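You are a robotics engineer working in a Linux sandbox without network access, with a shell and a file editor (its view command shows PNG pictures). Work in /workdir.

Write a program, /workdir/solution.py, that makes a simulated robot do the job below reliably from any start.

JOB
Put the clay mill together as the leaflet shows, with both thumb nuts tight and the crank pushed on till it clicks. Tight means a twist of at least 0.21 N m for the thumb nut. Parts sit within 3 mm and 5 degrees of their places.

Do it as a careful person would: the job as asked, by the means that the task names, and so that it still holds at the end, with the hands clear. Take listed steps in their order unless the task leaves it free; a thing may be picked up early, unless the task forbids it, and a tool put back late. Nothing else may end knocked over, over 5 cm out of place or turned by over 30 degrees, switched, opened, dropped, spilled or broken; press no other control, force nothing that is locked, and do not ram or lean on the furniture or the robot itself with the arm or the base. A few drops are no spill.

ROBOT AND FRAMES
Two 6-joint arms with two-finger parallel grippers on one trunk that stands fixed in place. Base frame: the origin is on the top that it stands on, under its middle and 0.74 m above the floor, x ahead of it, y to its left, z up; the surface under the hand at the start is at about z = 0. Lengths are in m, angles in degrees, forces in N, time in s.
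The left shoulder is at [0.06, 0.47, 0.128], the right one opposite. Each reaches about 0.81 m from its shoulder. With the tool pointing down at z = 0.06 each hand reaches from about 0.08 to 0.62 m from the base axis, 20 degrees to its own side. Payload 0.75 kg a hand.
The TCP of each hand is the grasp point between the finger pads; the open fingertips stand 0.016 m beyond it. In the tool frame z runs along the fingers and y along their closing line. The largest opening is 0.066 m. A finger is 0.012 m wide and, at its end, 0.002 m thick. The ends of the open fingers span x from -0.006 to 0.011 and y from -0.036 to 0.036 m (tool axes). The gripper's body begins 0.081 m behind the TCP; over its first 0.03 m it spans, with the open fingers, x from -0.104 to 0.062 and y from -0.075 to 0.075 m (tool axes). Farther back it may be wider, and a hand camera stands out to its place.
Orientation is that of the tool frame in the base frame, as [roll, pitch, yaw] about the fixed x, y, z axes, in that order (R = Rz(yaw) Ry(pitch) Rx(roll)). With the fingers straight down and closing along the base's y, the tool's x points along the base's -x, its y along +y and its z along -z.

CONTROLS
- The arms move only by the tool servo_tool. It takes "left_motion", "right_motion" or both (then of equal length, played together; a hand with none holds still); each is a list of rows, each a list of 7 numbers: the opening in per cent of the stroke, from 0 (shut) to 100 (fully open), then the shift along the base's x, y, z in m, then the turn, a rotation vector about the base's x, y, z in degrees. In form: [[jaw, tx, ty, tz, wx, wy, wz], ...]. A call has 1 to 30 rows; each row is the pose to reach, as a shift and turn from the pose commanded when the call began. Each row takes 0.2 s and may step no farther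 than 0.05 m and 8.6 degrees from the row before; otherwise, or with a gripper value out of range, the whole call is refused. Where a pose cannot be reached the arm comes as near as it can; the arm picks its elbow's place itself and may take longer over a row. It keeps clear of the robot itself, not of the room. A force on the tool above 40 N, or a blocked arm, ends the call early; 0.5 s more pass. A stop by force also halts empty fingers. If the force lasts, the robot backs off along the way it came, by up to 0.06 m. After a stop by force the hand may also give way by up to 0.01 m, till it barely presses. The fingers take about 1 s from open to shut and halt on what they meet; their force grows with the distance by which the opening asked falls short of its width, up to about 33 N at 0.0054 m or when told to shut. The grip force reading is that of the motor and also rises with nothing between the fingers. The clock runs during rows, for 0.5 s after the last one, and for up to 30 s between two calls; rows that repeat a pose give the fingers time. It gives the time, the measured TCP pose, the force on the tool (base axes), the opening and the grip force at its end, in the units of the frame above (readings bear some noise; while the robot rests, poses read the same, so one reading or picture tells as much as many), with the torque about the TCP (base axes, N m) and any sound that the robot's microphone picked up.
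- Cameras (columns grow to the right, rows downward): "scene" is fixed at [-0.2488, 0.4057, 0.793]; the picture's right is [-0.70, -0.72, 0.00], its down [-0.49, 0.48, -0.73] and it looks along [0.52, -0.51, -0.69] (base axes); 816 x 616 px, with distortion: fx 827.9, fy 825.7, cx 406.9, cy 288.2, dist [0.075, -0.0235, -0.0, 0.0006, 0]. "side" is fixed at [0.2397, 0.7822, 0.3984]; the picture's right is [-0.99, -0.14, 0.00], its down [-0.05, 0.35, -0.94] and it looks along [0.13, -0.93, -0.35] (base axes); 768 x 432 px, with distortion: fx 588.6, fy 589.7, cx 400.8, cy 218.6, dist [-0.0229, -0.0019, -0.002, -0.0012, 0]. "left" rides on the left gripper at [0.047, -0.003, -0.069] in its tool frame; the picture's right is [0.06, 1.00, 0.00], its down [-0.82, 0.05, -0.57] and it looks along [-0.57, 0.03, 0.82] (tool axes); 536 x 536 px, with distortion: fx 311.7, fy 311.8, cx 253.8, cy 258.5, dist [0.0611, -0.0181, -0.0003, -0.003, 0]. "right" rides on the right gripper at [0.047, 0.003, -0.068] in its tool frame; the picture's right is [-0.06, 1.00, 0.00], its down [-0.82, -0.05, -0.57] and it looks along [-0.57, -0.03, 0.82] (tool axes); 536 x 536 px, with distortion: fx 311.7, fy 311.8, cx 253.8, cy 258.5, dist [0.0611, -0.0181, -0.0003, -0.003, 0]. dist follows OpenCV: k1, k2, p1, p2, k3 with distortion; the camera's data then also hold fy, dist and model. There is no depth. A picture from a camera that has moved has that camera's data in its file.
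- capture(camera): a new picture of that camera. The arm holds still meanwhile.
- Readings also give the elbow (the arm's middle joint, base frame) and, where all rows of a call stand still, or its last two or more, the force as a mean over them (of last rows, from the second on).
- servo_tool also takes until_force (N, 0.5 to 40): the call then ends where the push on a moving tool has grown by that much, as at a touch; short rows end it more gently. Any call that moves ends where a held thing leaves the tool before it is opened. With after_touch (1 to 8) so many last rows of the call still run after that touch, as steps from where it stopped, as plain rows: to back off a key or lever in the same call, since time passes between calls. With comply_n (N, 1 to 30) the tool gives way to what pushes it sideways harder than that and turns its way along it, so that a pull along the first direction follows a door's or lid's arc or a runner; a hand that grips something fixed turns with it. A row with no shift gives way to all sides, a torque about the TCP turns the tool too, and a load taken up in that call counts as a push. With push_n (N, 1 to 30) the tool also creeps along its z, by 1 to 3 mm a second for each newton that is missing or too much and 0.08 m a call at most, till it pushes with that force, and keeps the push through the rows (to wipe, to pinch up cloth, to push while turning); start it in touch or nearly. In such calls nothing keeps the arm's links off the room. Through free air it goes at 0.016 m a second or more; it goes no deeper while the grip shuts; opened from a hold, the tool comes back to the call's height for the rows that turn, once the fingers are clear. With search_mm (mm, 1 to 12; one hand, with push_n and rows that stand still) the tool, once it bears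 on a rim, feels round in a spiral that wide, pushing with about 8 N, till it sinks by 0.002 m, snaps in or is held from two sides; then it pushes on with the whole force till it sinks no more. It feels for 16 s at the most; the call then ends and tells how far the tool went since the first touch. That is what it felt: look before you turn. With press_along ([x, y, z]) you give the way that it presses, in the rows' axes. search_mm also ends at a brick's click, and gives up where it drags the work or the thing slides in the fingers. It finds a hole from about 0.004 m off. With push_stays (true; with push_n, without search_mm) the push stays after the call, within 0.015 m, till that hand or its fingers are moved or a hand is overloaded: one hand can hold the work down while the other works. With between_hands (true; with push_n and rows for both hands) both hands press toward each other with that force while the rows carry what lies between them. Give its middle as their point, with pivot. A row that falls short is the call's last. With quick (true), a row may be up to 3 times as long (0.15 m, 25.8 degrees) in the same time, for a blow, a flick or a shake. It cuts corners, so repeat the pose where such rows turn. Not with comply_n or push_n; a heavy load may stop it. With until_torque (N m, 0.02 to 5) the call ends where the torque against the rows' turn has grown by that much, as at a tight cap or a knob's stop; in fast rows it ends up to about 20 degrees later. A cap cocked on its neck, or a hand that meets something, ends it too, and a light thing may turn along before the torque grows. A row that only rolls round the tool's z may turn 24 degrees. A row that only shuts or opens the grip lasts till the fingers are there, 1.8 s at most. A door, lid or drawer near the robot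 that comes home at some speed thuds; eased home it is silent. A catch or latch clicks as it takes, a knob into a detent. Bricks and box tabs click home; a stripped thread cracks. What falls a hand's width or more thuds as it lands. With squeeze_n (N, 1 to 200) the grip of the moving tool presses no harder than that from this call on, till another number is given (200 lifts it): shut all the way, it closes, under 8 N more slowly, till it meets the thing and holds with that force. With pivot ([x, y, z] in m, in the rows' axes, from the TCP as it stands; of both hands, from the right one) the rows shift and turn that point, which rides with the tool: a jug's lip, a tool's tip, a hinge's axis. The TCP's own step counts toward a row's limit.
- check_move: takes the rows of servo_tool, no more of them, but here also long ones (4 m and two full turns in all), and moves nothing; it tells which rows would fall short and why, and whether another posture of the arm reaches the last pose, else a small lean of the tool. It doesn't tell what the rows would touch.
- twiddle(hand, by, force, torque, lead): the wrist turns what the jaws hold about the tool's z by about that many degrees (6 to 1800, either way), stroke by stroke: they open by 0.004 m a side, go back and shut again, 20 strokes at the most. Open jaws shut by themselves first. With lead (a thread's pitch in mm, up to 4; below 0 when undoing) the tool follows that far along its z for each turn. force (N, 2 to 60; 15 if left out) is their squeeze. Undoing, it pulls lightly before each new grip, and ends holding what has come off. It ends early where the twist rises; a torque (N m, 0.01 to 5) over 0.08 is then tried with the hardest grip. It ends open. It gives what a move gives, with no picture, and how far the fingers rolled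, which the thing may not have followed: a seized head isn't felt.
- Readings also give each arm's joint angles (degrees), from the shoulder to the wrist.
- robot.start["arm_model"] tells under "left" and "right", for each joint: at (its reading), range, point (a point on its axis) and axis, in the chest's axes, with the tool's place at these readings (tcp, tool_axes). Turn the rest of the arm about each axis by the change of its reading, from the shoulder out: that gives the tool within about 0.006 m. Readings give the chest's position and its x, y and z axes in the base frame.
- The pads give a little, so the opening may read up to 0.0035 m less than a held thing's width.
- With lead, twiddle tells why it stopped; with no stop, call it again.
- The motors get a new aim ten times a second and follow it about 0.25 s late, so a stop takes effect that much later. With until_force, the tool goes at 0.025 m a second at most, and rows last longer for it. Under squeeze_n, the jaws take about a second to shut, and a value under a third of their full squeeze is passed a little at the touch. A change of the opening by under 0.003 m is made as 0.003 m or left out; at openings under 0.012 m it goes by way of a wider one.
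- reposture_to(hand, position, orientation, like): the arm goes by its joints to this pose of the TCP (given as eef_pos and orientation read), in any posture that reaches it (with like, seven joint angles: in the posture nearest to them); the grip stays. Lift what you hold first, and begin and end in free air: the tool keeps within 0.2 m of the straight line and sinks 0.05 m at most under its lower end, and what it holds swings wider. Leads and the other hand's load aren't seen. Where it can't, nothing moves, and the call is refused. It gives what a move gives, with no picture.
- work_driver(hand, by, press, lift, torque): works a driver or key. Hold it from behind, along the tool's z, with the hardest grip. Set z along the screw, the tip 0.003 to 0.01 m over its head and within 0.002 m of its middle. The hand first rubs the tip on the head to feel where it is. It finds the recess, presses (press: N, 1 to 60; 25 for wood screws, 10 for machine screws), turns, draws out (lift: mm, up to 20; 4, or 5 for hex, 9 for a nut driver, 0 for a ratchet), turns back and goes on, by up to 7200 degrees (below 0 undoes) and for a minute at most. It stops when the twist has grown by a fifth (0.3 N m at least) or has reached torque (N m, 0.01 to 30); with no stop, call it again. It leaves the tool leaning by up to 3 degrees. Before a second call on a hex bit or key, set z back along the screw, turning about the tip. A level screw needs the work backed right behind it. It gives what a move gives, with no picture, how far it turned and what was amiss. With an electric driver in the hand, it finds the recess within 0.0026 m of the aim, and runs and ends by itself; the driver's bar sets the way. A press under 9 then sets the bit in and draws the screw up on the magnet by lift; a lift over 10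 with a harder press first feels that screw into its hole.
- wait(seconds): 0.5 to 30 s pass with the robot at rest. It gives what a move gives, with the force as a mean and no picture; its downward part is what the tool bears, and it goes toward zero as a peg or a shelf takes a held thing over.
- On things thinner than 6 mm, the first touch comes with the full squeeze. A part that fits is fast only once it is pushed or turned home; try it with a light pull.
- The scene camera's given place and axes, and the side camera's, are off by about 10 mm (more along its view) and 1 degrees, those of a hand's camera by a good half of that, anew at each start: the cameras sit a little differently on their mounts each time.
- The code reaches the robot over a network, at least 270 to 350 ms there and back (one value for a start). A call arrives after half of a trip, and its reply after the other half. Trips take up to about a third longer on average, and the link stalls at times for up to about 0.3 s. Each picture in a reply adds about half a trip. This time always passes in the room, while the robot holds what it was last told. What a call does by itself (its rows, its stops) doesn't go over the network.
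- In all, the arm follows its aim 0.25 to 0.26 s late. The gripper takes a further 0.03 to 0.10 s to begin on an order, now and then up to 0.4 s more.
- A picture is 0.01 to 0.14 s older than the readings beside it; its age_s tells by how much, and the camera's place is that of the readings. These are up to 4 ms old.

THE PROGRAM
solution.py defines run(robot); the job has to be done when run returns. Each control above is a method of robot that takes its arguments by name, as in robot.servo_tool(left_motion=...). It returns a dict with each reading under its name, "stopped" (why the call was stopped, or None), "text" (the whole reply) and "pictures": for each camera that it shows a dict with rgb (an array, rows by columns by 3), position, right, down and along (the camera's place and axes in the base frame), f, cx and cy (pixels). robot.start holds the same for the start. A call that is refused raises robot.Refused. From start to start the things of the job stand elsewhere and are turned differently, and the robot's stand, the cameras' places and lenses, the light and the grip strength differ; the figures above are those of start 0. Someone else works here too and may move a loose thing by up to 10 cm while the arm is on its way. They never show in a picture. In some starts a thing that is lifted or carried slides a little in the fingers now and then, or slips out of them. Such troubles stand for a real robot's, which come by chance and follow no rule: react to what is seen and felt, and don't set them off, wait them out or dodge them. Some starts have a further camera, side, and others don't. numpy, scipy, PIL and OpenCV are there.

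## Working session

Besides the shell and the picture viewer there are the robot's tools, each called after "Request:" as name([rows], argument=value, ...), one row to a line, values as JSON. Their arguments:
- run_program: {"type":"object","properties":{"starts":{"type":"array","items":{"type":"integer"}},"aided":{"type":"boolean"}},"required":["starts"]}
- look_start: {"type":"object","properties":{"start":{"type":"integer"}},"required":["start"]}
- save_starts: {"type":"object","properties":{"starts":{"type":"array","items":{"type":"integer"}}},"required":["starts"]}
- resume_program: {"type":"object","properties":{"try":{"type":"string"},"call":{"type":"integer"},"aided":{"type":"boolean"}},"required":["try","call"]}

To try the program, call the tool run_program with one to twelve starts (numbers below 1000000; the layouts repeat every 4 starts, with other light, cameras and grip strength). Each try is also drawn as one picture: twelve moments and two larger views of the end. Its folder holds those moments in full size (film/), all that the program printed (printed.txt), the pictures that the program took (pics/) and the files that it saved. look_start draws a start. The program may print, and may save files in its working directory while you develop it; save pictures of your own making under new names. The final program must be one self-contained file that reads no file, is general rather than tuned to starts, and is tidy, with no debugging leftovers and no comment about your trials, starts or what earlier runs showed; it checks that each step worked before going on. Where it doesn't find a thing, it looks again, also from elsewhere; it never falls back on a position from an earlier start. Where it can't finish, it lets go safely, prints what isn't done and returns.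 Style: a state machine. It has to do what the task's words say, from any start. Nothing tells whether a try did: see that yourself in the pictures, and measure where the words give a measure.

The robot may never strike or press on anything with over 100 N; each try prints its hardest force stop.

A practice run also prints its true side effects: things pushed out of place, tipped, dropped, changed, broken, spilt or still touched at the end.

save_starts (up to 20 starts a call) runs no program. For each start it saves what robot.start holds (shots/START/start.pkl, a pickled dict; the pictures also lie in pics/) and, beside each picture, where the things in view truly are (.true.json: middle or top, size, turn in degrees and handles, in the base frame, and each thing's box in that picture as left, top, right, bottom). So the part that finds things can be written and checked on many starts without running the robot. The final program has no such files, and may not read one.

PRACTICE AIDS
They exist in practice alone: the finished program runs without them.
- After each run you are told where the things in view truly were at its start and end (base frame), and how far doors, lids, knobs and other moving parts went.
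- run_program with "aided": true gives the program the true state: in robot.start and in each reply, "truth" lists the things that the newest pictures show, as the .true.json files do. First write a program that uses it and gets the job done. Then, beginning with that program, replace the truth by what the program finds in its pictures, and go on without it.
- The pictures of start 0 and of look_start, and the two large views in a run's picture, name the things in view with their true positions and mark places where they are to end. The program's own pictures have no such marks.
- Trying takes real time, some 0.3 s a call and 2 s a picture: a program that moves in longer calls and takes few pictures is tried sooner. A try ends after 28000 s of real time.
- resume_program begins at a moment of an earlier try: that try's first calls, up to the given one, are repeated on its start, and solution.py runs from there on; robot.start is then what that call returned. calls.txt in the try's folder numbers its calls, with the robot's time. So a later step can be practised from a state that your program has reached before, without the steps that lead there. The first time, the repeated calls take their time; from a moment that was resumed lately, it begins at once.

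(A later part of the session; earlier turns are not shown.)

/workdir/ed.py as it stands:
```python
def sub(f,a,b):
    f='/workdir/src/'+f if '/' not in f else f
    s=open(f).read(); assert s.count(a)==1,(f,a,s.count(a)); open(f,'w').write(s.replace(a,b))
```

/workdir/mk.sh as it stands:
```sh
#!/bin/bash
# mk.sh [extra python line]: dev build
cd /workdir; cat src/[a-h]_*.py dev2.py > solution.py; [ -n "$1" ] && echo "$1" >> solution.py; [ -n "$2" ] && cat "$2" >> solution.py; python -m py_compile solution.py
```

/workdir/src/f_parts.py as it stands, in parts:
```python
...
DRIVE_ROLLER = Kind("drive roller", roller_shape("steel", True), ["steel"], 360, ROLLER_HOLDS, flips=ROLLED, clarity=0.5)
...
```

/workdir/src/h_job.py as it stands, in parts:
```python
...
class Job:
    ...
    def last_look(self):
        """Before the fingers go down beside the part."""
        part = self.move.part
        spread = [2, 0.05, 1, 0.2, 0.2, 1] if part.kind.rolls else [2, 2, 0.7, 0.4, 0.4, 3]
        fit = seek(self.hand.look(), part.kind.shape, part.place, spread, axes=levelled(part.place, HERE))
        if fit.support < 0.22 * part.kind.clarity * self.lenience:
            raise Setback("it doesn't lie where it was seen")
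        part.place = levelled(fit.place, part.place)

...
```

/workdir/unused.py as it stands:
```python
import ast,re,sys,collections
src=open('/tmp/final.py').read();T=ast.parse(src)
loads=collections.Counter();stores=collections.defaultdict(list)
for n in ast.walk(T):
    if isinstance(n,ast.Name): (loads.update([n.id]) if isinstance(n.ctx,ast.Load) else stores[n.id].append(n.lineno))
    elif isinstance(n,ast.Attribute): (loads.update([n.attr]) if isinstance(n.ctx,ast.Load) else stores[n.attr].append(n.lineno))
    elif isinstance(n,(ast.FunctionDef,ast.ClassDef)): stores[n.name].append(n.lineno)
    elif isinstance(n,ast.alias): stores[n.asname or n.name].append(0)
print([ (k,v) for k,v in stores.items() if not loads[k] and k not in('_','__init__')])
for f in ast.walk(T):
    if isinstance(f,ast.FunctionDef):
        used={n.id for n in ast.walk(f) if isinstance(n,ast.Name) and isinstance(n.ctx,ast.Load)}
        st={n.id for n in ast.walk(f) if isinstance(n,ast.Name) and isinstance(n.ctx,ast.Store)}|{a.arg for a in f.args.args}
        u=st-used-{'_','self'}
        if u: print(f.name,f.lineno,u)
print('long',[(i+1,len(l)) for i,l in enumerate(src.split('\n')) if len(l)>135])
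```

```bash
cd /workdir && sed -n 305,405p src/h_job.py && cat ed.py && cat dev2.py && cat ex12.py && diff -r bak/src_026 src
```

```text
        self.check_hold(hand.look())
        above = shift(z=8) @ spot @ inverse(self.held)
        hand.must(hand.glide([above], 10, until_force=8))
        hand.settle(above, 1.2, 2.5, tries=3)
        idle = hand.force
        height = self.feed(spot, UP, idle, -1.0, 5.5, 2)
        self.unload(UP, idle)
        if height > 4.5:
            move.spots = [other for other in move.spots if length(other[:2, 3] - spot[:2, 3]) > 50]
            raise Setback("something is in the way of putting it down")
        steady = np.abs(spot[2, :3]).max() > 0.99 and not kind.rolls
        lying = spot if steady else shift(z=spot[2, 3] if kind.rolls else 0)
        self.bench.loose.append(Part(kind, levelled(hand.tool @ self.held, lying) @ move.amiss, 1.0, hand.tool[:3, 3]))
        self.let_go(hand.tool @ shift(z=-HOVER))
        return State.CHOOSE

    def next_spot(self):
        for _ in range(min(20, len(self.move.spots))):
            spot = self.move.spots.pop(0)
            if self.can_get_to(shift(z=HOVER) @ spot @ inverse(self.held), spot @ inverse(self.held)):
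                return spot
        raise Setback("there is no place to put it")

    def let_go(self, away, gap=6.0):
        self.hand.grip(self.move.hold.width + 2 * gap)
        self.held = None
        self.hand.move(away, 8)

    # ----- Fitting a part -----

    def sight(self):
        """One picture tells both where the part sits in the hand and where the frame stands from there."""
        picture = self.hand.look()
        self.check_hold(picture)
        self.sight_frame(picture, self.hand.tool @ self.held, LOOSE_FRAME if self.move.part.kind is NUT else FIRM_FRAME)

    def sight_frame(self, picture, part_at, spread):
        blockers = self.bench.assembly(self.sighted)[1:] + [(self.move.part.kind.shape, part_at)]
        fit = refine([picture], FRAME, self.sighted, spread, blockers, (8, 5, 3, 3), self.bench.frame)
        if fit.support > 0.5:
            self.sighted = fit.place
        return fit

    def tool_for(self, place):
        """Where the hand has to be for the held part to have this place in the frame."""
        return self.sighted @ place @ inverse(self.held)

    def carry(self):
        hand, seat = self.hand, self.move.seat
        self.sighted, self.tight, hand.clicked, self.move.carried = self.bench.frame, False, False, True
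        if seat.kind is NUT:
            self.held = self.held @ spin(z=-WRIST_STROKE - hand.joints(self.tool_for(seat.place))[5])
        gate = shift(*seat.gate) @ seat.place
        self.go(self.tool_for(gate))
        self.sight()
        if seat.kind.rolls:
            hand.settle(self.tool_for(gate), 1.5, 8)
        aside = seat.gate - seat.out * (seat.gate @ seat.out)
        hand.move(self.tool_for(shift(*aside) @ seat.at(seat.entry + 10)), 8)
        return State.INSERT

    def distance(self, home, out):
        return float(((self.hand.tool @ self.held)[:3, 3] - home[:3, 3]) @ out)

    def feed(self, home, out, idle, goal, force, patience, guided=np.inf):
        """Moves the part toward home, circling, with this force at most: till the goal, or till it goes no farther.

        Farther out than the distance where its guides take over, it is steered along the line to home."""
        hand, stalled = self.hand, 0
        distance = self.distance(home, out)
        for _ in range(30):
            if distance <= goal or stalled >= patience:
                break
            press = (hand.force - idle) @ out
            step = np.clip((force - press) / STIFFNESS, -4, min(8, distance - goal + 2.5))
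            radii = np.r_[[2.0 + 1.2 * stalled] * 8, 1.5, 1.0, 0.5, 0.0]
            shares = np.minimum(np.arange(1, 13) / 6, 1)
            aside = home[:3, 3] + distance * out - (hand.tool @ self.held)[:3, 3]
            way = 0.8 * aside * (distance > guided) - step * out
            hand.must(hand.play([shift(*(share * way)) @ tool for share, tool in zip(shares, wobble(hand.tool, radii, out))]))
            last, distance = distance, self.distance(home, out)
            pressing = (hand.force - idle) @ out > 0.6 * force
            stalled = stalled + 1 if last - distance < 0.6 and (pressing or distance < 1) else 0
        return distance

    def unload(self, out, idle):
        """Takes the push off the part, so that the hand stays where it is when it opens."""
        press = np.clip((self.hand.force - idle) @ out, 0, 40)
        self.hand.glide([shift(*(press / STIFFNESS * out)) @ self.hand.tool], 4)

    def line_up(self, offset):
        """Holds the part just outside its entry, this far off the line to its seat; gives the pose that it is aimed at."""
        seat = self.move.seat
        aside = shift(*(offset[0] * np.array([1, 0, 0]) + offset[1] * np.cross(seat.out, (1, 0, 0))))
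        self.sight()
        self.hand.settle(self.tool_for(aside @ seat.at(seat.entry + 4)), 0.5, 2.0, seat.out, tries=3)
        return self.sighted @ aside @ seat.place

    def nearest_allowed(self, held):
        """How near home a part so held can be brought before the gripper's body meets the studs."""
        palm, assembly = apply(inverse(held), PALM_SKIN - (0, 0, 9)), self.bench.assembly(HERE)
def sub(f,a,b):
    f='/workdir/src/'+f if '/' not in f else f
    s=open(f).read(); assert s.count(a)==1,(f,a,s.count(a)); open(f,'w').write(s.replace(a,b))


import os, pickle, time, functools, traceback
np.set_printoptions(precision=2,suppress=True,linewidth=220)
class Log:
    def __init__(s,r):
        s.r=r;s.start=r.start;s.Refused=r.Refused;s.n=0;s.twists=[];s.fn='';s.t=0;s.f=open('log.pkl','wb')
        pickle.dump(('start',{},{k:v for k,v in r.start.items() if k!='pictures'},None),s.f)
    def __getattr__(s,name):
        def f(**kw):
            s.n+=1;d=getattr(s.r,name)(**kw);fn=None;s.t=d.get('time',s.t)
            if name=='wait': s.twists.append(max(d['left_wrist_torque'][2],d['right_wrist_torque'][2]))
            if name=='capture': fn=max((x for x in os.listdir('pics') if x.endswith('.png')),key=lambda x:int(x.split('_')[0]))[:-4];s.fn=fn
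            pickle.dump((name,kw,{k:v for k,v in d.items() if k!='pictures'},fn),s.f);s.f.flush()
            extra=[l for l in d['text'].split('\n') if not l.startswith(('time','left_','right_','chest','taken')) and 'allow a turn' not in l and 'so far' not in l]
            if name!='check_move' and (extra or d.get('stopped')): say('   !![%d %s]'%(s.n,name),extra or d.get('stopped'))
            if name=='check_move' and 'would fall short' in d['text']: say('   !!check',d['text'][-200:].replace('\n',' '))
            return d
        return f
DBG=open('debug.txt','w')
def say(*a): print(*a,file=DBG,flush=True)
_print=print
def print(*a,**k):
    _print(*a,**k)
    if 'file' not in k: _print('PRINT',*a,file=DBG,flush=True)
def r2(x): return round(float(x),2)
def wrap(cls,name,after):
    f=getattr(cls,name)
    def g(self,*a,**k):
        t=time.process_time();o=f(self,*a,**k)
        try: after(self,o,time.process_time()-t,*a,**k)
        except Exception: say(traceback.format_exc())
        return o
    setattr(cls,name,g)
def snap(job,state):
    "the job's state in plain data, for resume and offline work"
    mv=job.move;b=job.bench;K=KINDS
    pp=lambda p:(K.index(p.kind),p.place,0,p.score,p.eye)
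    d=dict(state=state.name,n=R.n,hands=[(h.errors,h.mount,h.told,h.wood,h.jaw,h.shoulder) for h in job.hands],hand=job.hands.index(job.hand),frame=b.frame,bare=b.bare,rests=b.rests,clicked=job.hand.clicked,
       loose=[pp(p) for p in b.loose],fitted=[LEAFLET.index(s) for s in b.fitted],todo=[LEAFLET.index(s) for s in job.todo],
       plain={k:v for k,v in vars(job).items() if isinstance(v,(np.ndarray,float,int,bool,type(None))) and k not in('move','bench')})
    if mv:
        k=mv.part.kind;d['move']=(job.hands.index(mv.hand),pp(mv.part),b.loose.index(mv.part) if mv.part in b.loose else None,mv.symmetry,(k.holds+k.spare).index(mv.hold),mv.seat and (LEAFLET.index(mv.seat) if mv.seat in LEAFLET else 13),mv.spots,0)
    pickle.dump(d,SNAP);SNAP.flush()
def restore(job,d):
    K=KINDS
    pp=lambda t:Part(K[t[0]],t[1],t[3],t[4])
    for h,(h.errors,h.mount,h.told,h.wood,h.jaw,h.shoulder) in zip(job.hands,d['hands']): pass
    job.hand=job.hands[d['hand']];b=job.bench=Bench(job.hands,d['frame']);b.bare=d['bare'];b.loose=[pp(t) for t in d['loose']]
    b.fitted=[LEAFLET[i] for i in d['fitted']];job.todo=[LEAFLET[i] for i in d['todo']];vars(job).update(d['plain']);b.rests=d.get('rests',[]);job.hand.clicked=d.get('clicked',False)
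    if 'move' in d:
        h,p,i,sym,ho,se,spot,l=d['move'];p=pp(p) if i is None else b.loose[i];k=p.kind
        job.move=Move(job.hands[h],p,sym,(k.holds+k.spare)[ho],FINGER_GAP,0);job.move.seat=None if se is None else LEAFLET[se].ways_in()[ho if se==13 else 0];job.move.spots=spot
    return State[d['state']]
def snaps(path):
    f=open(path,'rb');L=[]
    while True:
        try: L.append(pickle.load(f))
        except EOFError: return L
KINDS=list(dict.fromkeys(s.kind for s in LEAFLET))
def hook(state):
    f=getattr(Job,state.name.lower())
    def g(self):
        if self.bench: snap(self,state)
        say('%s n=%d t=%.0f %s %s'%(state.name,R.n,R.t,self.todo[0].name if self.todo else '',self.hand.side));return f(self)
    setattr(Job,state.name.lower(),g)
def off(j):
    s=j.move.seat;return difference(inverse(j.sighted)@j.hand.tool@j.held,s.place)
def desc(p): return '%s %s %d %.2f%s'%(p.kind.name[:8],p.middle.round(),yaw_of(p.place),p.score,'' if p.place[2,2]>.9 else ' UP%s'%p.place[2,:3].round())
def instrument():
    for st in State: hook(st)
    wrap(Job,'calibrate',lambda j,o,t,*a:say('  stock %.0fs'%t,j.bench.frame[:2,3],r2(yaw_of(j.bench.frame)),'missing',[k.name for k in j.bench.missing()],'; '.join(map(desc,j.bench.loose))))
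    wrap(Job,'examine',lambda j,o,t,p:say('  examine %.0fs'%t,R.fn,desc(p),'->',LAST['lying'] and desc(LAST['lying'])))
    wrap(Job,'choose',lambda j,o,t:o is State.APPROACH and say('  chose %.1fs'%t,j.move.hand.side,j.move.part.middle.round(),'ease',r2(j.move.ease),'lean',r2(np.degrees(np.arccos(-j.move.tool[2,2].clip(-1,1)))),'yaw',round(yaw_of(j.move.tool@DOWN)),'w',j.move.hold.width,'spot',[(x[:2,3].round(),x[2,:3].round(1)) for x in j.move.spots[:1]]))
    wrap(Job,'approach',lambda j,o,t:say('  again',R.fn,o.name,j.move.part.middle,r2(yaw_of(j.move.part.place)),'score',LAST.get('score')))
    wrap(Job,'last_look',lambda j,o,t:say('  there',R.fn,j.move.part.middle,r2(yaw_of(j.move.part.place)),'support',LAST.get('seek')))
    wrap(Job,'check_hold',lambda j,o,t,*a:say('  hold',R.fn,r2(o.support),r2(o.shown),'open',r2(j.hand.opening),difference(j.held,inverse(j.move.hold.tool))))
    wrap(Job,'sight_frame',lambda j,o,t,*a:say('  sight',r2(o.support),r2(o.shown),'frame',difference(j.sighted@j.move.seat.place,j.bench.frame@j.move.seat.place),*(() if j.held is None else ('off',off(j)))))
    wrap(Job,'line_up',lambda j,o,t,x:say('  lined',x,off(j),j.hand.force))
    wrap(Job,'feed',lambda j,o,t,home,out,idle,goal,*a:say('  feed to',r2(goal),'->',r2(o),'n',R.n,difference(j.hand.tool@j.held,home),'F',j.hand.force-idle))
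    wrap(Job,'check_seat',lambda j,o,t,*a:say('  seat',R.fn,o[0],r2(o[1].support),r2(o[1].shown)))
    wrap(Job,'roll',lambda j,o,t,a,*b,**k:abs(a)>4 and say('  roll',round(a),o,'j6',r2(j.wrist()),j.held is not None and off(j)[:3],j.hand.force,j.hand.twist,r2(j.hand.opening)))
    wrap(Job,'twist_home',lambda j,o,t:say('  twist',o,R.twists[-16:]))
    wrap(Job,'click',lambda j,o,t:say('  clicked'))
    def keep(name,key,f):
        g=globals()[name]
        def h(*a,**k):
            o=g(*a,**k);LAST[key]=f(o);return o
        globals()[name]=h
    keep('seek','seek',lambda o:r2(o.support));keep('match_part','score',lambda o:o and r2(o.score));keep('best_lying','lying',lambda o:o)
    go=Job.go
    def dropping(j,goal):
        key=14-len(j.todo)
        if j.held is not None and DROPS.get(key):
            share,tilt=DROPS[key].pop(0);h=j.hand;w=j.way_to(goal) or [h.tool];tools=[t for a,b in zip([h.tool]+w,w) for t in between(a,b,22,6)]
            if share>=0:
                h.play(tools[:max(1,int(share*len(tools)))])
                if tilt: h.glide([h.tool@spin(y=tilt)] if h.reaches(h.tool@spin(y=tilt)) else [h.tool@spin(y=-tilt)])
                h.grip(WIDEST);h.grip(0);say('  DEV DROP',h.tool[:3,3]);raise Setback('dev drop')
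        return go(j,goal)
    Job.go=dropping
DROPS={}
LAST={}
RESUME=None
def run(robot):
    global R,SNAP
    R=Log(robot);SNAP=open('snap.pkl','wb');instrument()
    try:
        if RESUME:
            d=[d for d in snaps('/workdir/runs/%s/snap.pkl'%RESUME[0]) if d['n']==RESUME[1]][-1];R.n=d['n']
            if 'left' not in R.start.get('pictures',{}) or 'right' not in R.start.get('pictures',{}) or 'arm_model' not in R.start:
                st=pickle.load(open('/workdir/shots/0/start.pkl','rb'));R.start={**st,**{k:v for k,v in R.start.items() if k!='pictures'}}
                if 'left_eef_pos' not in robot.start: R.start.update({k:v for k,v in robot.wait(seconds=0.5).items() if k!='pictures'})
            job=Job(R);st=restore(job,d)
            (globals().get('experiment') or Job.run)(job,st)
        else: Job(R).run()
    except Exception: print(traceback.format_exc())
    print('calls',R.n,'time',R.t,'cpu',round(time.process_time()))
def experiment(job,st):
    job.todo=job.todo[:N];job.run(st)
diff -r bak/src_026/h_job.py src/h_job.py
48a49
>         self.aims = []          # the angles that the crank has been led to
525c526,527
<             self.roll(3, 1.5, self.nut_axis())
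---
>             if not self.roll(3, 1.5, self.nut_axis()):
>                 return False
567c569
<         """Takes the crank by its handle and leads it round till it hangs straight down."""
---
>         """Takes the crank by its handle and leads it round till it hangs straight down; each time, past it by what is left."""
571c573,575
<         arc = [apply(seat.place @ spin(y=angle), (46, -44, 0)) for angle in np.linspace(miss[4], 0, 2 + int(abs(miss[4]) / 4))]
---
>         self.aims.append(np.clip(self.aims[-1] - miss[4], -10, 10) if self.aims else 0.0)
>         angles = np.linspace(miss[4], self.aims[-1], 3 + int(abs(miss[4]) / 4))
>         arc = [apply(seat.place @ spin(y=angle), (46, -44, 0)) for angle in angles]
609c613,615
<             return abs(miss[4]) < 3 if seat.kind is CRANK else -5 < miss[2] < 2.7 and length(miss[3:]) < 3.5
---
>             if seat.kind is CRANK:
>                 return abs(miss[4]) < (3 if len(self.aims) < 4 else 4.2)
>             return -5 < miss[2] < 2.7 and length(miss[3:]) < 3.5
```

```bash
cd /workdir && export OPENBLAS_NUM_THREADS=1 && python - <<'E'
from ed import sub
sub('h_job.py',"if fit.support < 0.22 * part.kind.clarity * self.lenience:","if fit.support < (0.11 if part.kind is DRIVE_ROLLER else 0.33) * self.lenience:")
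E
grep -n "STRAIGHTEN\|VERIFY n=13[78]" runs/026_start209/debug.txt | head -8; ./mk.sh && timeout 550 python dry.py 0 2 2>&1 | tail -20
```

```text
460:VERIFY n=1382 t=3395 crank right
467:STRAIGHTEN n=1390 t=3409 crank right
477:STRAIGHTEN n=1411 t=3452 crank right
487:STRAIGHTEN n=1432 t=3496 crank right
497:STRAIGHTEN n=1453 t=3539 crank right
507:STRAIGHTEN n=1476 t=3588 crank right
517:STRAIGHTEN n=1498 t=3636 crank right
527:STRAIGHTEN n=1519 t=3680 crank right
The clay mill is put together.
0 22 34s r r*[120, -120] r r l[140, -40] r r*[120, -160] r r l[140, -40] r l[140, -40] r r l*[140, -40] r l[140, -20] r l*[140, 20] r r r
The clay mill is put together.
2 19 26s l[140, 40] r l r l[140, -40] r l r l[140, -40] r l l[140, 40] r l l[140, -20] r l r r
```

```bash
cd /workdir && ./mk.sh "RESUME=('026_start209',1382);N=1" ex12.py && tail -5 solution.py
```

```text
    except Exception: print(traceback.format_exc())
    print('calls',R.n,'time',R.t,'cpu',round(time.process_time()))
RESUME=('026_start209',1382);N=1
def experiment(job,st):
    job.todo=job.todo[:N];job.run(st)
```

Request:
resume_program(try="026_start209", call=1382)

```text
start 209: the program ran to its end; ended at 3492 s after 46 calls; force stops 1, the hardest at 78 N; side effects: none; picture: runs/027_start209/film.png
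truly, at the start (base frame, m): brass bearing middle [0.15, 0.116, 0.011], turned -64.0 degrees; middle bearing middle [0.221, 0.222, 0.019], turned -113.0 degrees; top bearing middle [0.286, 0.373, 0.016], turned -80.0 degrees; bridge bar middle [0.412, 0.181, 0.006], turned -65.0 degrees; brass bearing middle [0.279, 0.148, 0.011], turned -116.0 degrees; middle bearing middle [0.296, 0.226, 0.019], turned -101.0 degrees; top bearing middle [0.226, 0.311, 0.016], turned -86.0 degrees; bridge bar middle [0.379, 0.242, 0.006], turned -78.0 degrees; drive roller middle [0.199, -0.317, 0.026], turned -14.0 degrees; top roller middle [0.28, -0.327, 0.026], turned 166.0 degrees; feed guide middle [0.447, -0.34, 0.009], turned -85.0 degrees; thumb nut middle [0.345, 0.298, 0.007], turned -67.0 degrees; thumb nut middle [0.432, 0.317, 0.007], turned -96.0 degrees; crank middle [0.435, -0.129, 0.01], turned -12.0 degrees; pegged star middle [0.343, 0.501, 0.016], turned -97.0 degrees; pegged heart middle [0.284, 0.501, 0.016], turned -92.0 degrees
truly, at the end (base frame, m): brass bearing middle [0.28, 0.072, 0.061], turned 90.0 degrees; middle bearing middle [0.28, -0.092, 0.091], turned 90.0 degrees; top bearing middle [0.28, -0.092, 0.126], turned 90.0 degrees; bridge bar middle [0.279, 0.072, 0.149], turned -90.0 degrees; brass bearing middle [0.28, -0.092, 0.061], turned 90.0 degrees; middle bearing middle [0.28, 0.072, 0.091], turned -90.0 degrees; top bearing middle [0.28, 0.072, 0.126], turned -90.0 degrees; bridge bar middle [0.28, -0.092, 0.149], turned 89.0 degrees; drive roller middle [0.28, -0.02, 0.072], turned 0.0 degrees; top roller middle [0.28, -0.011, 0.11], turned 0.0 degrees; feed guide middle [0.233, -0.01, 0.094], turned -90.0 degrees; thumb nut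 middle [0.258, -0.092, 0.162], turned 21.0 degrees; thumb nut middle [0.258, 0.072, 0.162], turned 28.0 degrees; crank middle [0.281, -0.144, 0.049], turned 0.0 degrees; pegged heart middle [0.284, 0.501, 0.016], turned -92.0 degrees; pegged bear middle [0.23, 0.501, 0.016], turned -84.0 degrees
The clay mill is put together.
calls 1428 time 3491.5 cpu 5
```

```bash
cd /workdir && cat runs/027_start209/debug.txt | cut -c1-220; cat src/a_geom.py | head -60
```

```text
VERIFY n=1382 t=0 crank right
  sight 0.88 0.41 frame [ 0.32  0.56  0.61 -0.25 -0.16 -0.12]
  seat 1459_right [-0.06 -3.36  0.41 -1.13 -3.5  -0.21] 0.8 0.56
  sight 0.93 0.36 frame [ 0.1  -0.6   0.39 -0.08  0.04 -0.22]
  seat 1463_right [-0.02  1.08  0.18 -0.23 -3.37  0.05] 0.88 1.0
  sight 0.92 0.21 frame [ 0.41 -0.19  0.08  0.1  -0.3  -0.15]
  seat 1466_right [ 0.05  0.96  0.7   0.17 -3.66 -0.02] 0.84 1.0
STRAIGHTEN n=1390 t=3409 crank right
  sight 0.92 0.19 frame [ 0.46 -0.33  0.15  0.02 -0.26 -0.15]
  seat 1468_right [ 0.05  1.02  0.52  0.18 -3.75 -0.02] 0.84 1.0
VERIFY n=1403 t=3440 crank right
  sight 0.9 0.4 frame [-0.13  0.49  0.53 -0.17 -0.06 -0.11]
  seat 1480_right [-0.11 -0.1  -0.86 -4.17 -3.83 -0.32] 0.76 1.0
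  sight 0.93 0.36 frame [ 0.37 -0.38  0.75 -0.14  0.04 -0.24]
  seat 1485_right [-0.11  1.02  0.16 -0.16 -3.28  0.16] 0.88 1.0
  sight 0.92 0.21 frame [ 0.36 -0.55  0.1   0.22 -0.28 -0.09]
  seat 1488_right [ 0.02  1.28  0.45 -0.08 -3.65 -0.08] 0.84 1.0
STRAIGHTEN n=1412 t=3454 crank right
  sight 0.92 0.19 frame [ 0.3  -0.24  0.18 -0.04 -0.26 -0.14]
  seat 1490_right [ 0.01  0.85  0.57  0.27 -3.54  0.04] 0.85 1.0
VERIFY n=1425 t=3484 crank right
  sight 0.91 0.4 frame [-0.13  0.67  0.39 -0.1  -0.06 -0.07]
  seat 1503_right [-0.09  0.26 -0.85 -3.71 -2.95 -0.43] 0.77 1.0
CHOOSE n=1426 t=3484  right
FINISH n=1426 t=3484  right
PRINT The clay mill is put together.
PRINT calls 1428 time 3491.5 cpu 5
"""Puts the clay mill together in the leaflet's order.

The hand cameras find the frame and the parts by fitting their shapes to the pictures. A state machine (Job, at the end)
takes each part, brings it to its seat, eases it in by feel and looks whether it sits there before it goes on.
"""

import copy
from collections import Counter
from enum import Enum

import cv2
import numpy as np
from scipy.optimize import least_squares
from scipy.spatial import ConvexHull
from scipy.spatial.transform import Rotation

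cv2.setNumThreads(1)


# ---------------------------------------------------------------------------
# Poses: 4 x 4 matrices, lengths in mm, angles in degrees
# ---------------------------------------------------------------------------

def turn(vector):
    return Rotation.from_rotvec(np.array(vector, float), degrees=True).as_matrix()


def turn_of(matrix):
    return Rotation.from_matrix(matrix[:3, :3]).as_rotvec(degrees=True)


def pose(place=(0, 0, 0), rotation=None):
    out = np.eye(4)
    out[:3, 3] = place
    if rotation is not None:
        out[:3, :3] = rotation
    return out


def shift(x=0.0, y=0.0, z=0.0):
    return pose((x, y, z))


def spin(x=0.0, y=0.0, z=0.0):
    return pose(rotation=turn((x, y, z)))


def inverse(frame):
    return pose(-frame[:3, :3].T @ frame[:3, 3], frame[:3, :3].T)


def apply(frame, points):
    return np.asarray(points, float) @ frame[:3, :3].T + frame[:3, 3]


def nudged(frame, step):
    """The frame shifted by step[:3] and turned about its origin by step[3:]."""
    return pose(frame[:3, 3] + step[:3], turn(step[3:]) @ frame[:3, :3])
```

```bash
cd /workdir && rm -rf bak/src_028 && cp -r src bak/src_028 && cat src/[a-h]_*.py > solution.py && python -m py_compile solution.py && cp solution.py /tmp/final.py && python unused.py 2>&1 | tail; grep -n "open(\|pickle\|truth\|import os\|print(" solution.py; grep -n -i "start [0-9]\|trial\|run 0\|earlier\|debug" solution.py; wc solution.py; awk 'length>140' solution.py | wc -l
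```

```text
[('survey', [1673]), ('choose', [1716]), ('approach', [1732]), ('grasp', [1775]), ('set_down', [1800]), ('carry', [1852]), ('release', [1957]), ('tighten', [2001]), ('click', [2043]), ('straighten', [2068]), ('verify', [2108]), ('recover', [2153])]
long []
1562:        print("Not done: " + ", ".join(seat.name for seat in self.todo) if self.todo else "The clay mill is put together.")
1565:        print(f"Setback at {self.todo[0].name if self.todo else 'the end'}, in {state.name}: {setback}")
  2193  13539 111332 solution.py
0
```

```bash
cd /workdir && sed -n 60,224p src/a_geom.py && cat src/b_models.py
```

```text
def difference(frame, reference):
    """The step that nudges the reference onto the frame."""
    return np.r_[frame[:3, 3] - reference[:3, 3], turn_of(frame[:3, :3] @ reference[:3, :3].T)]


def between(start, end, stride, swing):
    """Even steps from start (left out) to end, none longer than stride or swing."""
    step = difference(end, start)
    count = max(1, int(np.ceil(max(length(step[:3]) / stride, length(step[3:]) / swing))))
    return [nudged(start, step * (k + 1) / count) for k in range(count)]


def length(vector):
    return float(np.linalg.norm(vector))


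def unit(vectors):
    vectors = np.asarray(vectors, float)
    return vectors / (np.linalg.norm(vectors, axis=-1, keepdims=True) + 1e-12)


def yaw_of(frame):
    return np.degrees(np.arctan2(frame[1, 0], frame[0, 0]))


HERE, UP = np.eye(4), np.array([0, 0, 1.0])
ALONG_Y = spin(x=-90)
DOWN = spin(y=180)


# ---------------------------------------------------------------------------
# Shapes: sampled edges to match in pictures, convex hulls to hide and to avoid
# ---------------------------------------------------------------------------

PAINTS = ["teal", "steel", "brass", "white", "orange", "black", "red", "finger"]
CORNER, FLANK, HOLE = range(3)


class Hull:
    """A convex body given by its corners."""

    def __init__(self, corners, paint, inset):
        self.corners, self.paint, self.inset = np.array(corners, float), paint, inset
        planes = np.unique(ConvexHull(self.corners).equations.round(5), axis=0)
        self.normals, self.offsets = planes[:, :3], -planes[:, 3]
        self.centre = self.corners.mean(0)
        self.reach = np.linalg.norm(self.corners - self.centre, axis=1).max()


class Shape:
    """A rigid thing as short pieces of edge and as a union of convex hulls."""

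    def __init__(self):
        self.rows, self.hulls = [], []

    def edge(self, start, end, face_a, face_b, paint, radius=0.0, kind=CORNER):
        """A straight edge between two faces, rounded by the radius."""
        start, end = np.array(start, float), np.array(end, float)
        span = length(end - start)
        count = max(1, int(round(span)))
        face_a, face_b = unit(face_a), unit(face_b)
        core = -radius * (face_a + face_b) / (1 + face_a @ face_b)
        rest = [*unit(end - start), *face_a, *face_b, radius, span / count, PAINTS.index(paint), kind]
        self.rows += [[*(start + (end - start) * (k + 0.5) / count + core), *rest] for k in range(count)]

    def arc(self, frame, radius, paint, cap, span=(0, 360), hollow=False, rounding=0.0):
        """A rim round the frame's z axis; its flat face looks along cap * z."""
        count = max(6, int(np.radians(span[1] - span[0]) * radius * 1.3))
        angles = np.radians(np.linspace(span[0], span[1], count + 1))
        points = apply(frame, radius * np.c_[np.cos(angles), np.sin(angles), 0 * angles])
            wall = ((a + b) / 2 - frame[:3, 3]) * (-1 if hollow else 1)
            self.edge(a, b, cap * frame[:3, 2], wall, paint, rounding, HOLE if hollow else CORNER)

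    def hull(self, corners, paint, rounding=0.0):
        self.hulls.append(Hull(corners, paint, 0.3 + 0.45 * rounding))

    def block(self, low, high, paint, rounding=0.0):
        """A box without edges to match."""
        xs, ys, zs = zip(low, high)
        self.hull([(x, y, z) for x in xs for y in ys for z in zs], paint, rounding)

    def box(self, low, high, paint, rounding=0.0, foot=True):
        self.block(low, high, paint, rounding)
        (x0, y0, z0), (x1, y1, z1) = np.minimum(low, high), np.maximum(low, high)
        outline = [(x0, y0), (x1, y0), (x1, y1), (x0, y1)]
        walls, up = [(0, -1, 0), (1, 0, 0), (0, 1, 0), (-1, 0, 0)], np.array([0, 0, 1.0])
        for k in range(4):
            a, b = outline[k], outline[(k + 1) % 4]
            a0, b0, a1, b1 = np.array([(*a, z0), (*b, z0), (*a, z1), (*b, z1)], float)
            trim = unit(b1 - a1) * rounding
            self.edge(a1 + trim, b1 - trim, up, walls[k], paint, rounding)
            self.edge(a0 + up * rounding, a1 - up * rounding, walls[k - 1], walls[k], paint, rounding)
            if foot:
                self.edge(a0 + trim, b0 - trim, -up, walls[k], paint, rounding)

    def rod(self, frame, radius, low, high, paint, rims=(True, True), rounding=0.0):
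        """A cylinder round the frame's z axis."""
        ring = [(radius * np.cos(a), radius * np.sin(a)) for a in np.arange(16) * np.pi / 8]
        self.hull(apply(frame, [(*point, z) for point in ring for z in (low, high)]), paint, rounding)
        span = high - low - 2 * rounding
        count = max(1, int(span))
        for z in low + rounding + span * (np.arange(count) + 0.5) / count:
            for side in (1, -1):
                self.rows.append([*apply(frame, (0, 0, z)), *(side * frame[:3, 2]), *[0] * 6,
                                  radius, 1.0, PAINTS.index(paint), FLANK])
        for drawn, z, cap in zip(rims, (low, high), (-1, 1)):
            if drawn:
                self.arc(frame @ shift(z=z), radius, paint, cap, rounding=rounding)

    def finish(self):
        rows = np.array(self.rows, float).reshape(-1, 16)
        self.core, self.along = rows[:, 0:3], rows[:, 3:6]
        self.face_a, self.face_b = rows[:, 6:9], rows[:, 9:12]
        self.radius, self.span = rows[:, 12], rows[:, 13]
        self.paint, self.kind = rows[:, 14].astype(int), rows[:, 15].astype(int)
        self.rank = (np.arange(len(rows)) * 0.41421356) % 1
        self.corners = np.vstack([hull.corners for hull in self.hulls])
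        self.middle = (self.corners.min(0) + self.corners.max(0)) / 2
        self.reach = np.linalg.norm(self.corners - self.middle, axis=1).max()
        return self

    def outline(self, eye):
        """The edge pieces that face the eye: index, point, outward way, and whether it is a contour."""
        sight = unit(eye - self.core)
        front_a = np.sum(self.face_a * sight, 1) > 0
        front_b = np.sum(self.face_b * sight, 1) > 0
        middle = unit(self.face_a + self.face_b)
        across = unit(np.cross(self.along, sight))
        across[np.sum(across * middle, 1) < 0] *= -1
        contour = (front_a != front_b) | (self.kind == FLANK)
        points = self.core + self.radius[:, None] * np.where(contour[:, None], across, middle)
        index = np.flatnonzero(contour | (front_a & front_b))
        return index, points[index], across[index], contour[index]

    def hides(self, eye, points, grown=0.0):
        """Which points lie behind this shape as seen from the eye."""
        hidden = np.zeros(len(points), bool)
        rays = points - eye
        squares = np.sum(rays * rays, 1)

        def passing(centre, reach):
            nearest = np.clip(rays @ (centre - eye) / squares, 0, 1)
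            return np.linalg.norm(eye + rays * nearest[:, None] - centre, axis=1) < reach + grown

        if not passing(self.middle, self.reach).any():
            return hidden
        for hull in self.hulls:
            near = np.flatnonzero(~hidden & passing(hull.centre, hull.reach))
            if len(near):
                rate = rays[near] @ hull.normals.T
                rate[np.abs(rate) < 1e-9] = 1e-9
                share = (hull.offsets - hull.inset + grown - hull.normals @ eye) / rate
                hidden[near] = np.where(rate < 0, share, 0).max(1).clip(0) < np.where(rate > 0, share, 1).min(1).clip(None, 1)
        return hidden

    def gap(self, points, limit):
        """How near the points come to this shape (no more than the limit)."""
        points = points[np.linalg.norm(points - self.middle, axis=1) < self.reach + limit]
        for hull in self.hulls if len(points) else ():
            near = points[np.linalg.norm(points - hull.centre, axis=1) < hull.reach + limit]
            if len(near):
                limit = min(limit, (near @ hull.normals.T - hull.offsets).max(1).min())
        return limit


# ---------------------------------------------------------------------------
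# The mill's parts and the hand. In the frame's axes x leads from the feed side
# through the rollers, y along them away from the crank, z up from the table.
# ---------------------------------------------------------------------------

PLATE = np.array([64.7, 94.9, 12.1])
TOWER_Y, POST_X, POST_TOP, SILL = 82.0, 22.0, 142.9, 50.0
STUD_TOP, PIN_TOP = 164.0, 153.6
PEG_X, PEG_Y, PEG_TOP, PEG_PIN_TOP = -47.0, 42.0, 84.3, 93.1
DRIVE_Z, TOP_Z, SHAFT_END = 72.0, 110.0, -119.0
FINGERTIP = np.array([3.5, 0.0, 16.0])
WIDEST = 65.9


def frame_shape():
    shape = Shape()
    shape.box(PLATE * (-1, -1, 0), PLATE, "teal", 2.5)
    for side in (1, -1):
        y = side * TOWER_Y
        shape.block((-30.9, y - 7.8, 12), (30.9, y + 7.8, SILL), "teal", 1.0)
        for end, top in ((-1, STUD_TOP), (1, PIN_TOP)):
            x = end * POST_X
            shape.arc(shift(end * 52, y, 14.6), 4.5, "steel", 1)
            shape.box((x - 8.9, y - 7.8, SILL), (x + 8.9, y + 7.8, POST_TOP), "teal", 1.0, foot=False)
            shape.rod(shift(x, y), 3.9, POST_TOP, top, "steel", (False, True), 1.0)
            for face in (1, -1):
                corner = (x + end * 8.9, y + face * 7.8)
                shape.edge((*corner, 12), (*corner, SILL), (end, 0, 0), (0, face, 0), "teal", 1.0)
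        for face in (1, -1):
            shape.edge((-13, y + face * 7.8, SILL), (13, y + face * 7.8, SILL), (0, 0, 1), (0, face, 0), "teal", 1.0)
        shape.rod(shift(PEG_X, side * PEG_Y), 8.8, 12, PEG_TOP, "teal", (False, True), 0.7)
        shape.rod(shift(PEG_X, side * PEG_Y), 3.0, PEG_TOP, PEG_PIN_TOP, "steel", (False, True), 0.6)
    return shape.finish()


def bearing_shape(paint, height, groove_below, groove_above):
    """An H seen from above: a web between the posts and four flanges beside them."""
    shape = Shape()
    long, wide, web, slot, groove = 17.9, 13.5, 12.6, 8.5, 5.3
    faces = ((0, -1, groove * groove_below), (height, 1, groove * groove_above))
    shape.block((-web, -wide, faces[0][2]), (web, wide, height - faces[1][2]), paint)
    for end in (1, -1):
        shape.block((end * groove if groove_below or groove_above else 0, -wide, 0), (end * web, wide, height), paint)
        for z, up, radius in faces:
            shape.edge((end * web, -slot, z), (end * web, slot, z), (0, 0, up), (end, 0, 0), paint)
            if radius:
                shape.edge((end * radius, -wide, z), (end * radius, wide, z), (0, 0, up), (-end, 0, 0), paint)
            elif end > 0:
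                shape.block((-web, -wide, z), (web, wide, z - up * 8), paint)
        for side in (1, -1):
            x, outer, inner = end * long, side * wide, side * slot
            shape.block((end * 11, inner, 0), (x, outer, height), paint)
            shape.edge((x, outer, 0), (x, outer, height), (end, 0, 0), (0, side, 0), paint)
            shape.edge((x, inner, 0), (x, inner, height), (end, 0, 0), (0, -side, 0), paint)
            for z, up, radius in faces:
                shape.edge((end * radius, outer, z), (x, outer, z), (0, 0, up), (0, side, 0), paint)
                shape.edge((x, inner, z), (x, outer, z), (0, 0, up), (end, 0, 0), paint)
                shape.edge((end * web, inner, z), (x, inner, z), (0, 0, up), (0, -side, 0), paint)
    for side in (1, -1):
        for (z, up, radius), span in zip(faces, ((180, 360), (0, 180))):
            if radius:
                shape.arc(shift(0, side * wide, z) @ ALONG_Y, radius, paint, side, span, hollow=True)
    return shape.finish()


def bar_shape():
    shape = Shape()
    shape.box((-34, -11, 0), (34, 11, 12), "steel", 0.3)
    for end in (1, -1):
        for z, cap in ((0, -1), (12, 1)):
            shape.arc(shift(end * POST_X, 0, z), 4.2, "steel", cap, hollow=True)
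    return shape.finish()


def nut_shape():
    shape = Shape()
    shape.rod(HERE, 14, 0, 14, "black", rounding=1.0)
    for z, cap in ((0, -1), (14, 1)):
        shape.arc(shift(z=z), 4.2, "black", cap, hollow=True)
    return shape.finish()


def roller_shape(paint, driven):
    shape = Shape()
    shape.rod(ALONG_Y, 18, -67, 67, paint, rounding=1.2)
    shape.rod(ALONG_Y, 4.9, 67, 96.8, "steel", (False, True), 0.6)
    shape.rod(ALONG_Y, 4.9, -104 if driven else -96.8, -67, "steel", (True, False), 0.6)
    if driven:
        shape.rod(ALONG_Y, 3.7, SHAFT_END, -104, "steel", (True, False), 0.8)
    return shape.finish()


def guide_shape():
    """Its thin edges mirror the table, so it shows as a sheet: its upper face."""
    shape = Shape()
    shape.hull([(x * half, y, z) for x in (1, -1) for y in (60, -60) for half, z in ((21, 0), (26.6, 3))], "steel")
    for side in (1, -1):
        shape.box((-26.8, side * 60, 0), (26.8, side * 63, 18), "steel", foot=False)
        shape.arc(shift(0, side * PEG_Y, 3), 3.5, "steel", 1, hollow=True)
        shape.edge((side * 26.6, -60, 3), (side * 26.6, 60, 3), (0, 0, 1), (0.3 * side, 0, -1), "steel")
    return shape.finish()


def crank_shape():
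    """The origin is the mouth of the hub's hole; the arm leads along x, the handle along -y."""
    shape = Shape()
    shape.rod(ALONG_Y, 10, -16, 0, "black", (False, True), 0.5)
    shape.arc(ALONG_Y, 4.0, "black", 1, hollow=True)
    shape.rod(shift(46) @ ALONG_Y, 9.7, -62.3, -24, "red", (True, False), 5.0)
    shape.block((0, -24, -9.8), (46, -16, 9.8), "red", 1.0)
    for x, span in ((0, (90, 270)), (46, (-90, 90))):
        shape.rod(shift(x) @ ALONG_Y, 9.8, -24, -16, "red", (False, False), 1.0)
        for y, face in ((-24, -1), (-16, 1)):
            shape.arc(shift(x, y) @ ALONG_Y, 9.8, "red", face, span, rounding=1.0)
    for y, face in ((-24, -1), (-16, 1)):
        for up in (1, -1):
            shape.edge((0, y, up * 9.8), (46, y, up * 9.8), (0, face, 0), (0, 0, up), "red", 1.0)
    return shape.finish()


def finger_shape(side):
    """One finger of the shut hand, in tool axes."""
    shape = Shape()
    far_tip, near_tip = np.array([-1.7, 0, 16.0]), np.array([8.65, 0, 16.0])
    far_root, near_back = np.array([-23.6, side * 6.0, -44]), np.array([15.9, side * 15.7, -20])
    shape.edge(far_tip, near_tip, (0, -side, 0), (-0.5, 0, 1), "finger")
    shape.edge(far_tip + 0.05 * (far_root - far_tip), far_root, (0, -side, 0), (-1, side, 0), "finger")
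    shape.edge(near_tip + 0.05 * (near_back - near_tip), near_back, (1, -side, 0), (-1, side, 0), "finger")
    blade = [(-15, 16, -20), (15.9, 3, -20), (18, 23, -36), (-26, 27, -50), (-26, 6.5, -50), (21, 6, -50), (21, 27, -50)]
    shape.hull([far_tip, near_tip, *(np.array(blade) * (1, side, 1))], "finger")
    shape.rod(shift(19.5, 0, -41.5) @ ALONG_Y, 10, *sorted((side * 5.5, side * 27)), "finger", (False, False))
    shape.block((-24, side * 6, -70), (22, side * 27, -50), "finger")
    shape.rows = [row for row in shape.rows if row[-1] != FLANK]
    return shape.finish()


def block_shape(low, high):
    shape = Shape()
    shape.block(low, high, "black")
    return shape.finish()


def skin(low, high, step):
    """Points all over a box's faces."""
    axes = [np.linspace(a, b, 2 + int(abs(b - a) / step)) for a, b in zip(low, high)]
    points = np.stack(np.meshgrid(*axes), -1).reshape(-1, 3)
    return points[((points == low) | (points == high)).any(1)]


def finger_skin():
    sections = [(16, -1.7, 8.7, 0, 1.5), (-20, -15, 16, 3, 16), (-34, -20, 27, 5, 24), (-46, -27, 30, 6, 27), (-68, -22, 22, 6, 27)]
    table = np.array(sections[::-1], float)
    rings = []
    for z in np.linspace(16, -68, 22):
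        x0, x1, y0, y1 = [np.interp(z, table[:, 0], table[:, k]) for k in range(1, 5)]
        rings += [(x, y, z) for x in np.linspace(x0, x1, 2 + int((x1 - x0) / 6)) for y in (y0, (y0 + y1) / 2, y1)]
    return np.array(rings)


FRAME = frame_shape()
FINGERS = {side: finger_shape(side) for side in (1, -1)}
FINGER_SKIN = finger_skin()
PALM_SKIN = np.vstack([skin((-21, -75, -92), (21, 75, -69), 7), skin((21, -8, -94), (62, 8, -73), 7),
                       skin((-104, -22, -150), (-50, 22, -104), 11), skin((-32, -30, -190), (32, 30, -92), 16)])


def hand_points(opening):
    """Points all over the hand, in tool axes."""
    finger = FINGER_SKIN + (0, opening / 2, 0)
    return np.vstack([finger, finger * (1, -1, 1), PALM_SKIN])


def fingers_at(tool, opening):
    return [(FINGERS[side], tool @ shift(y=side * opening / 2)) for side in FINGERS]
```

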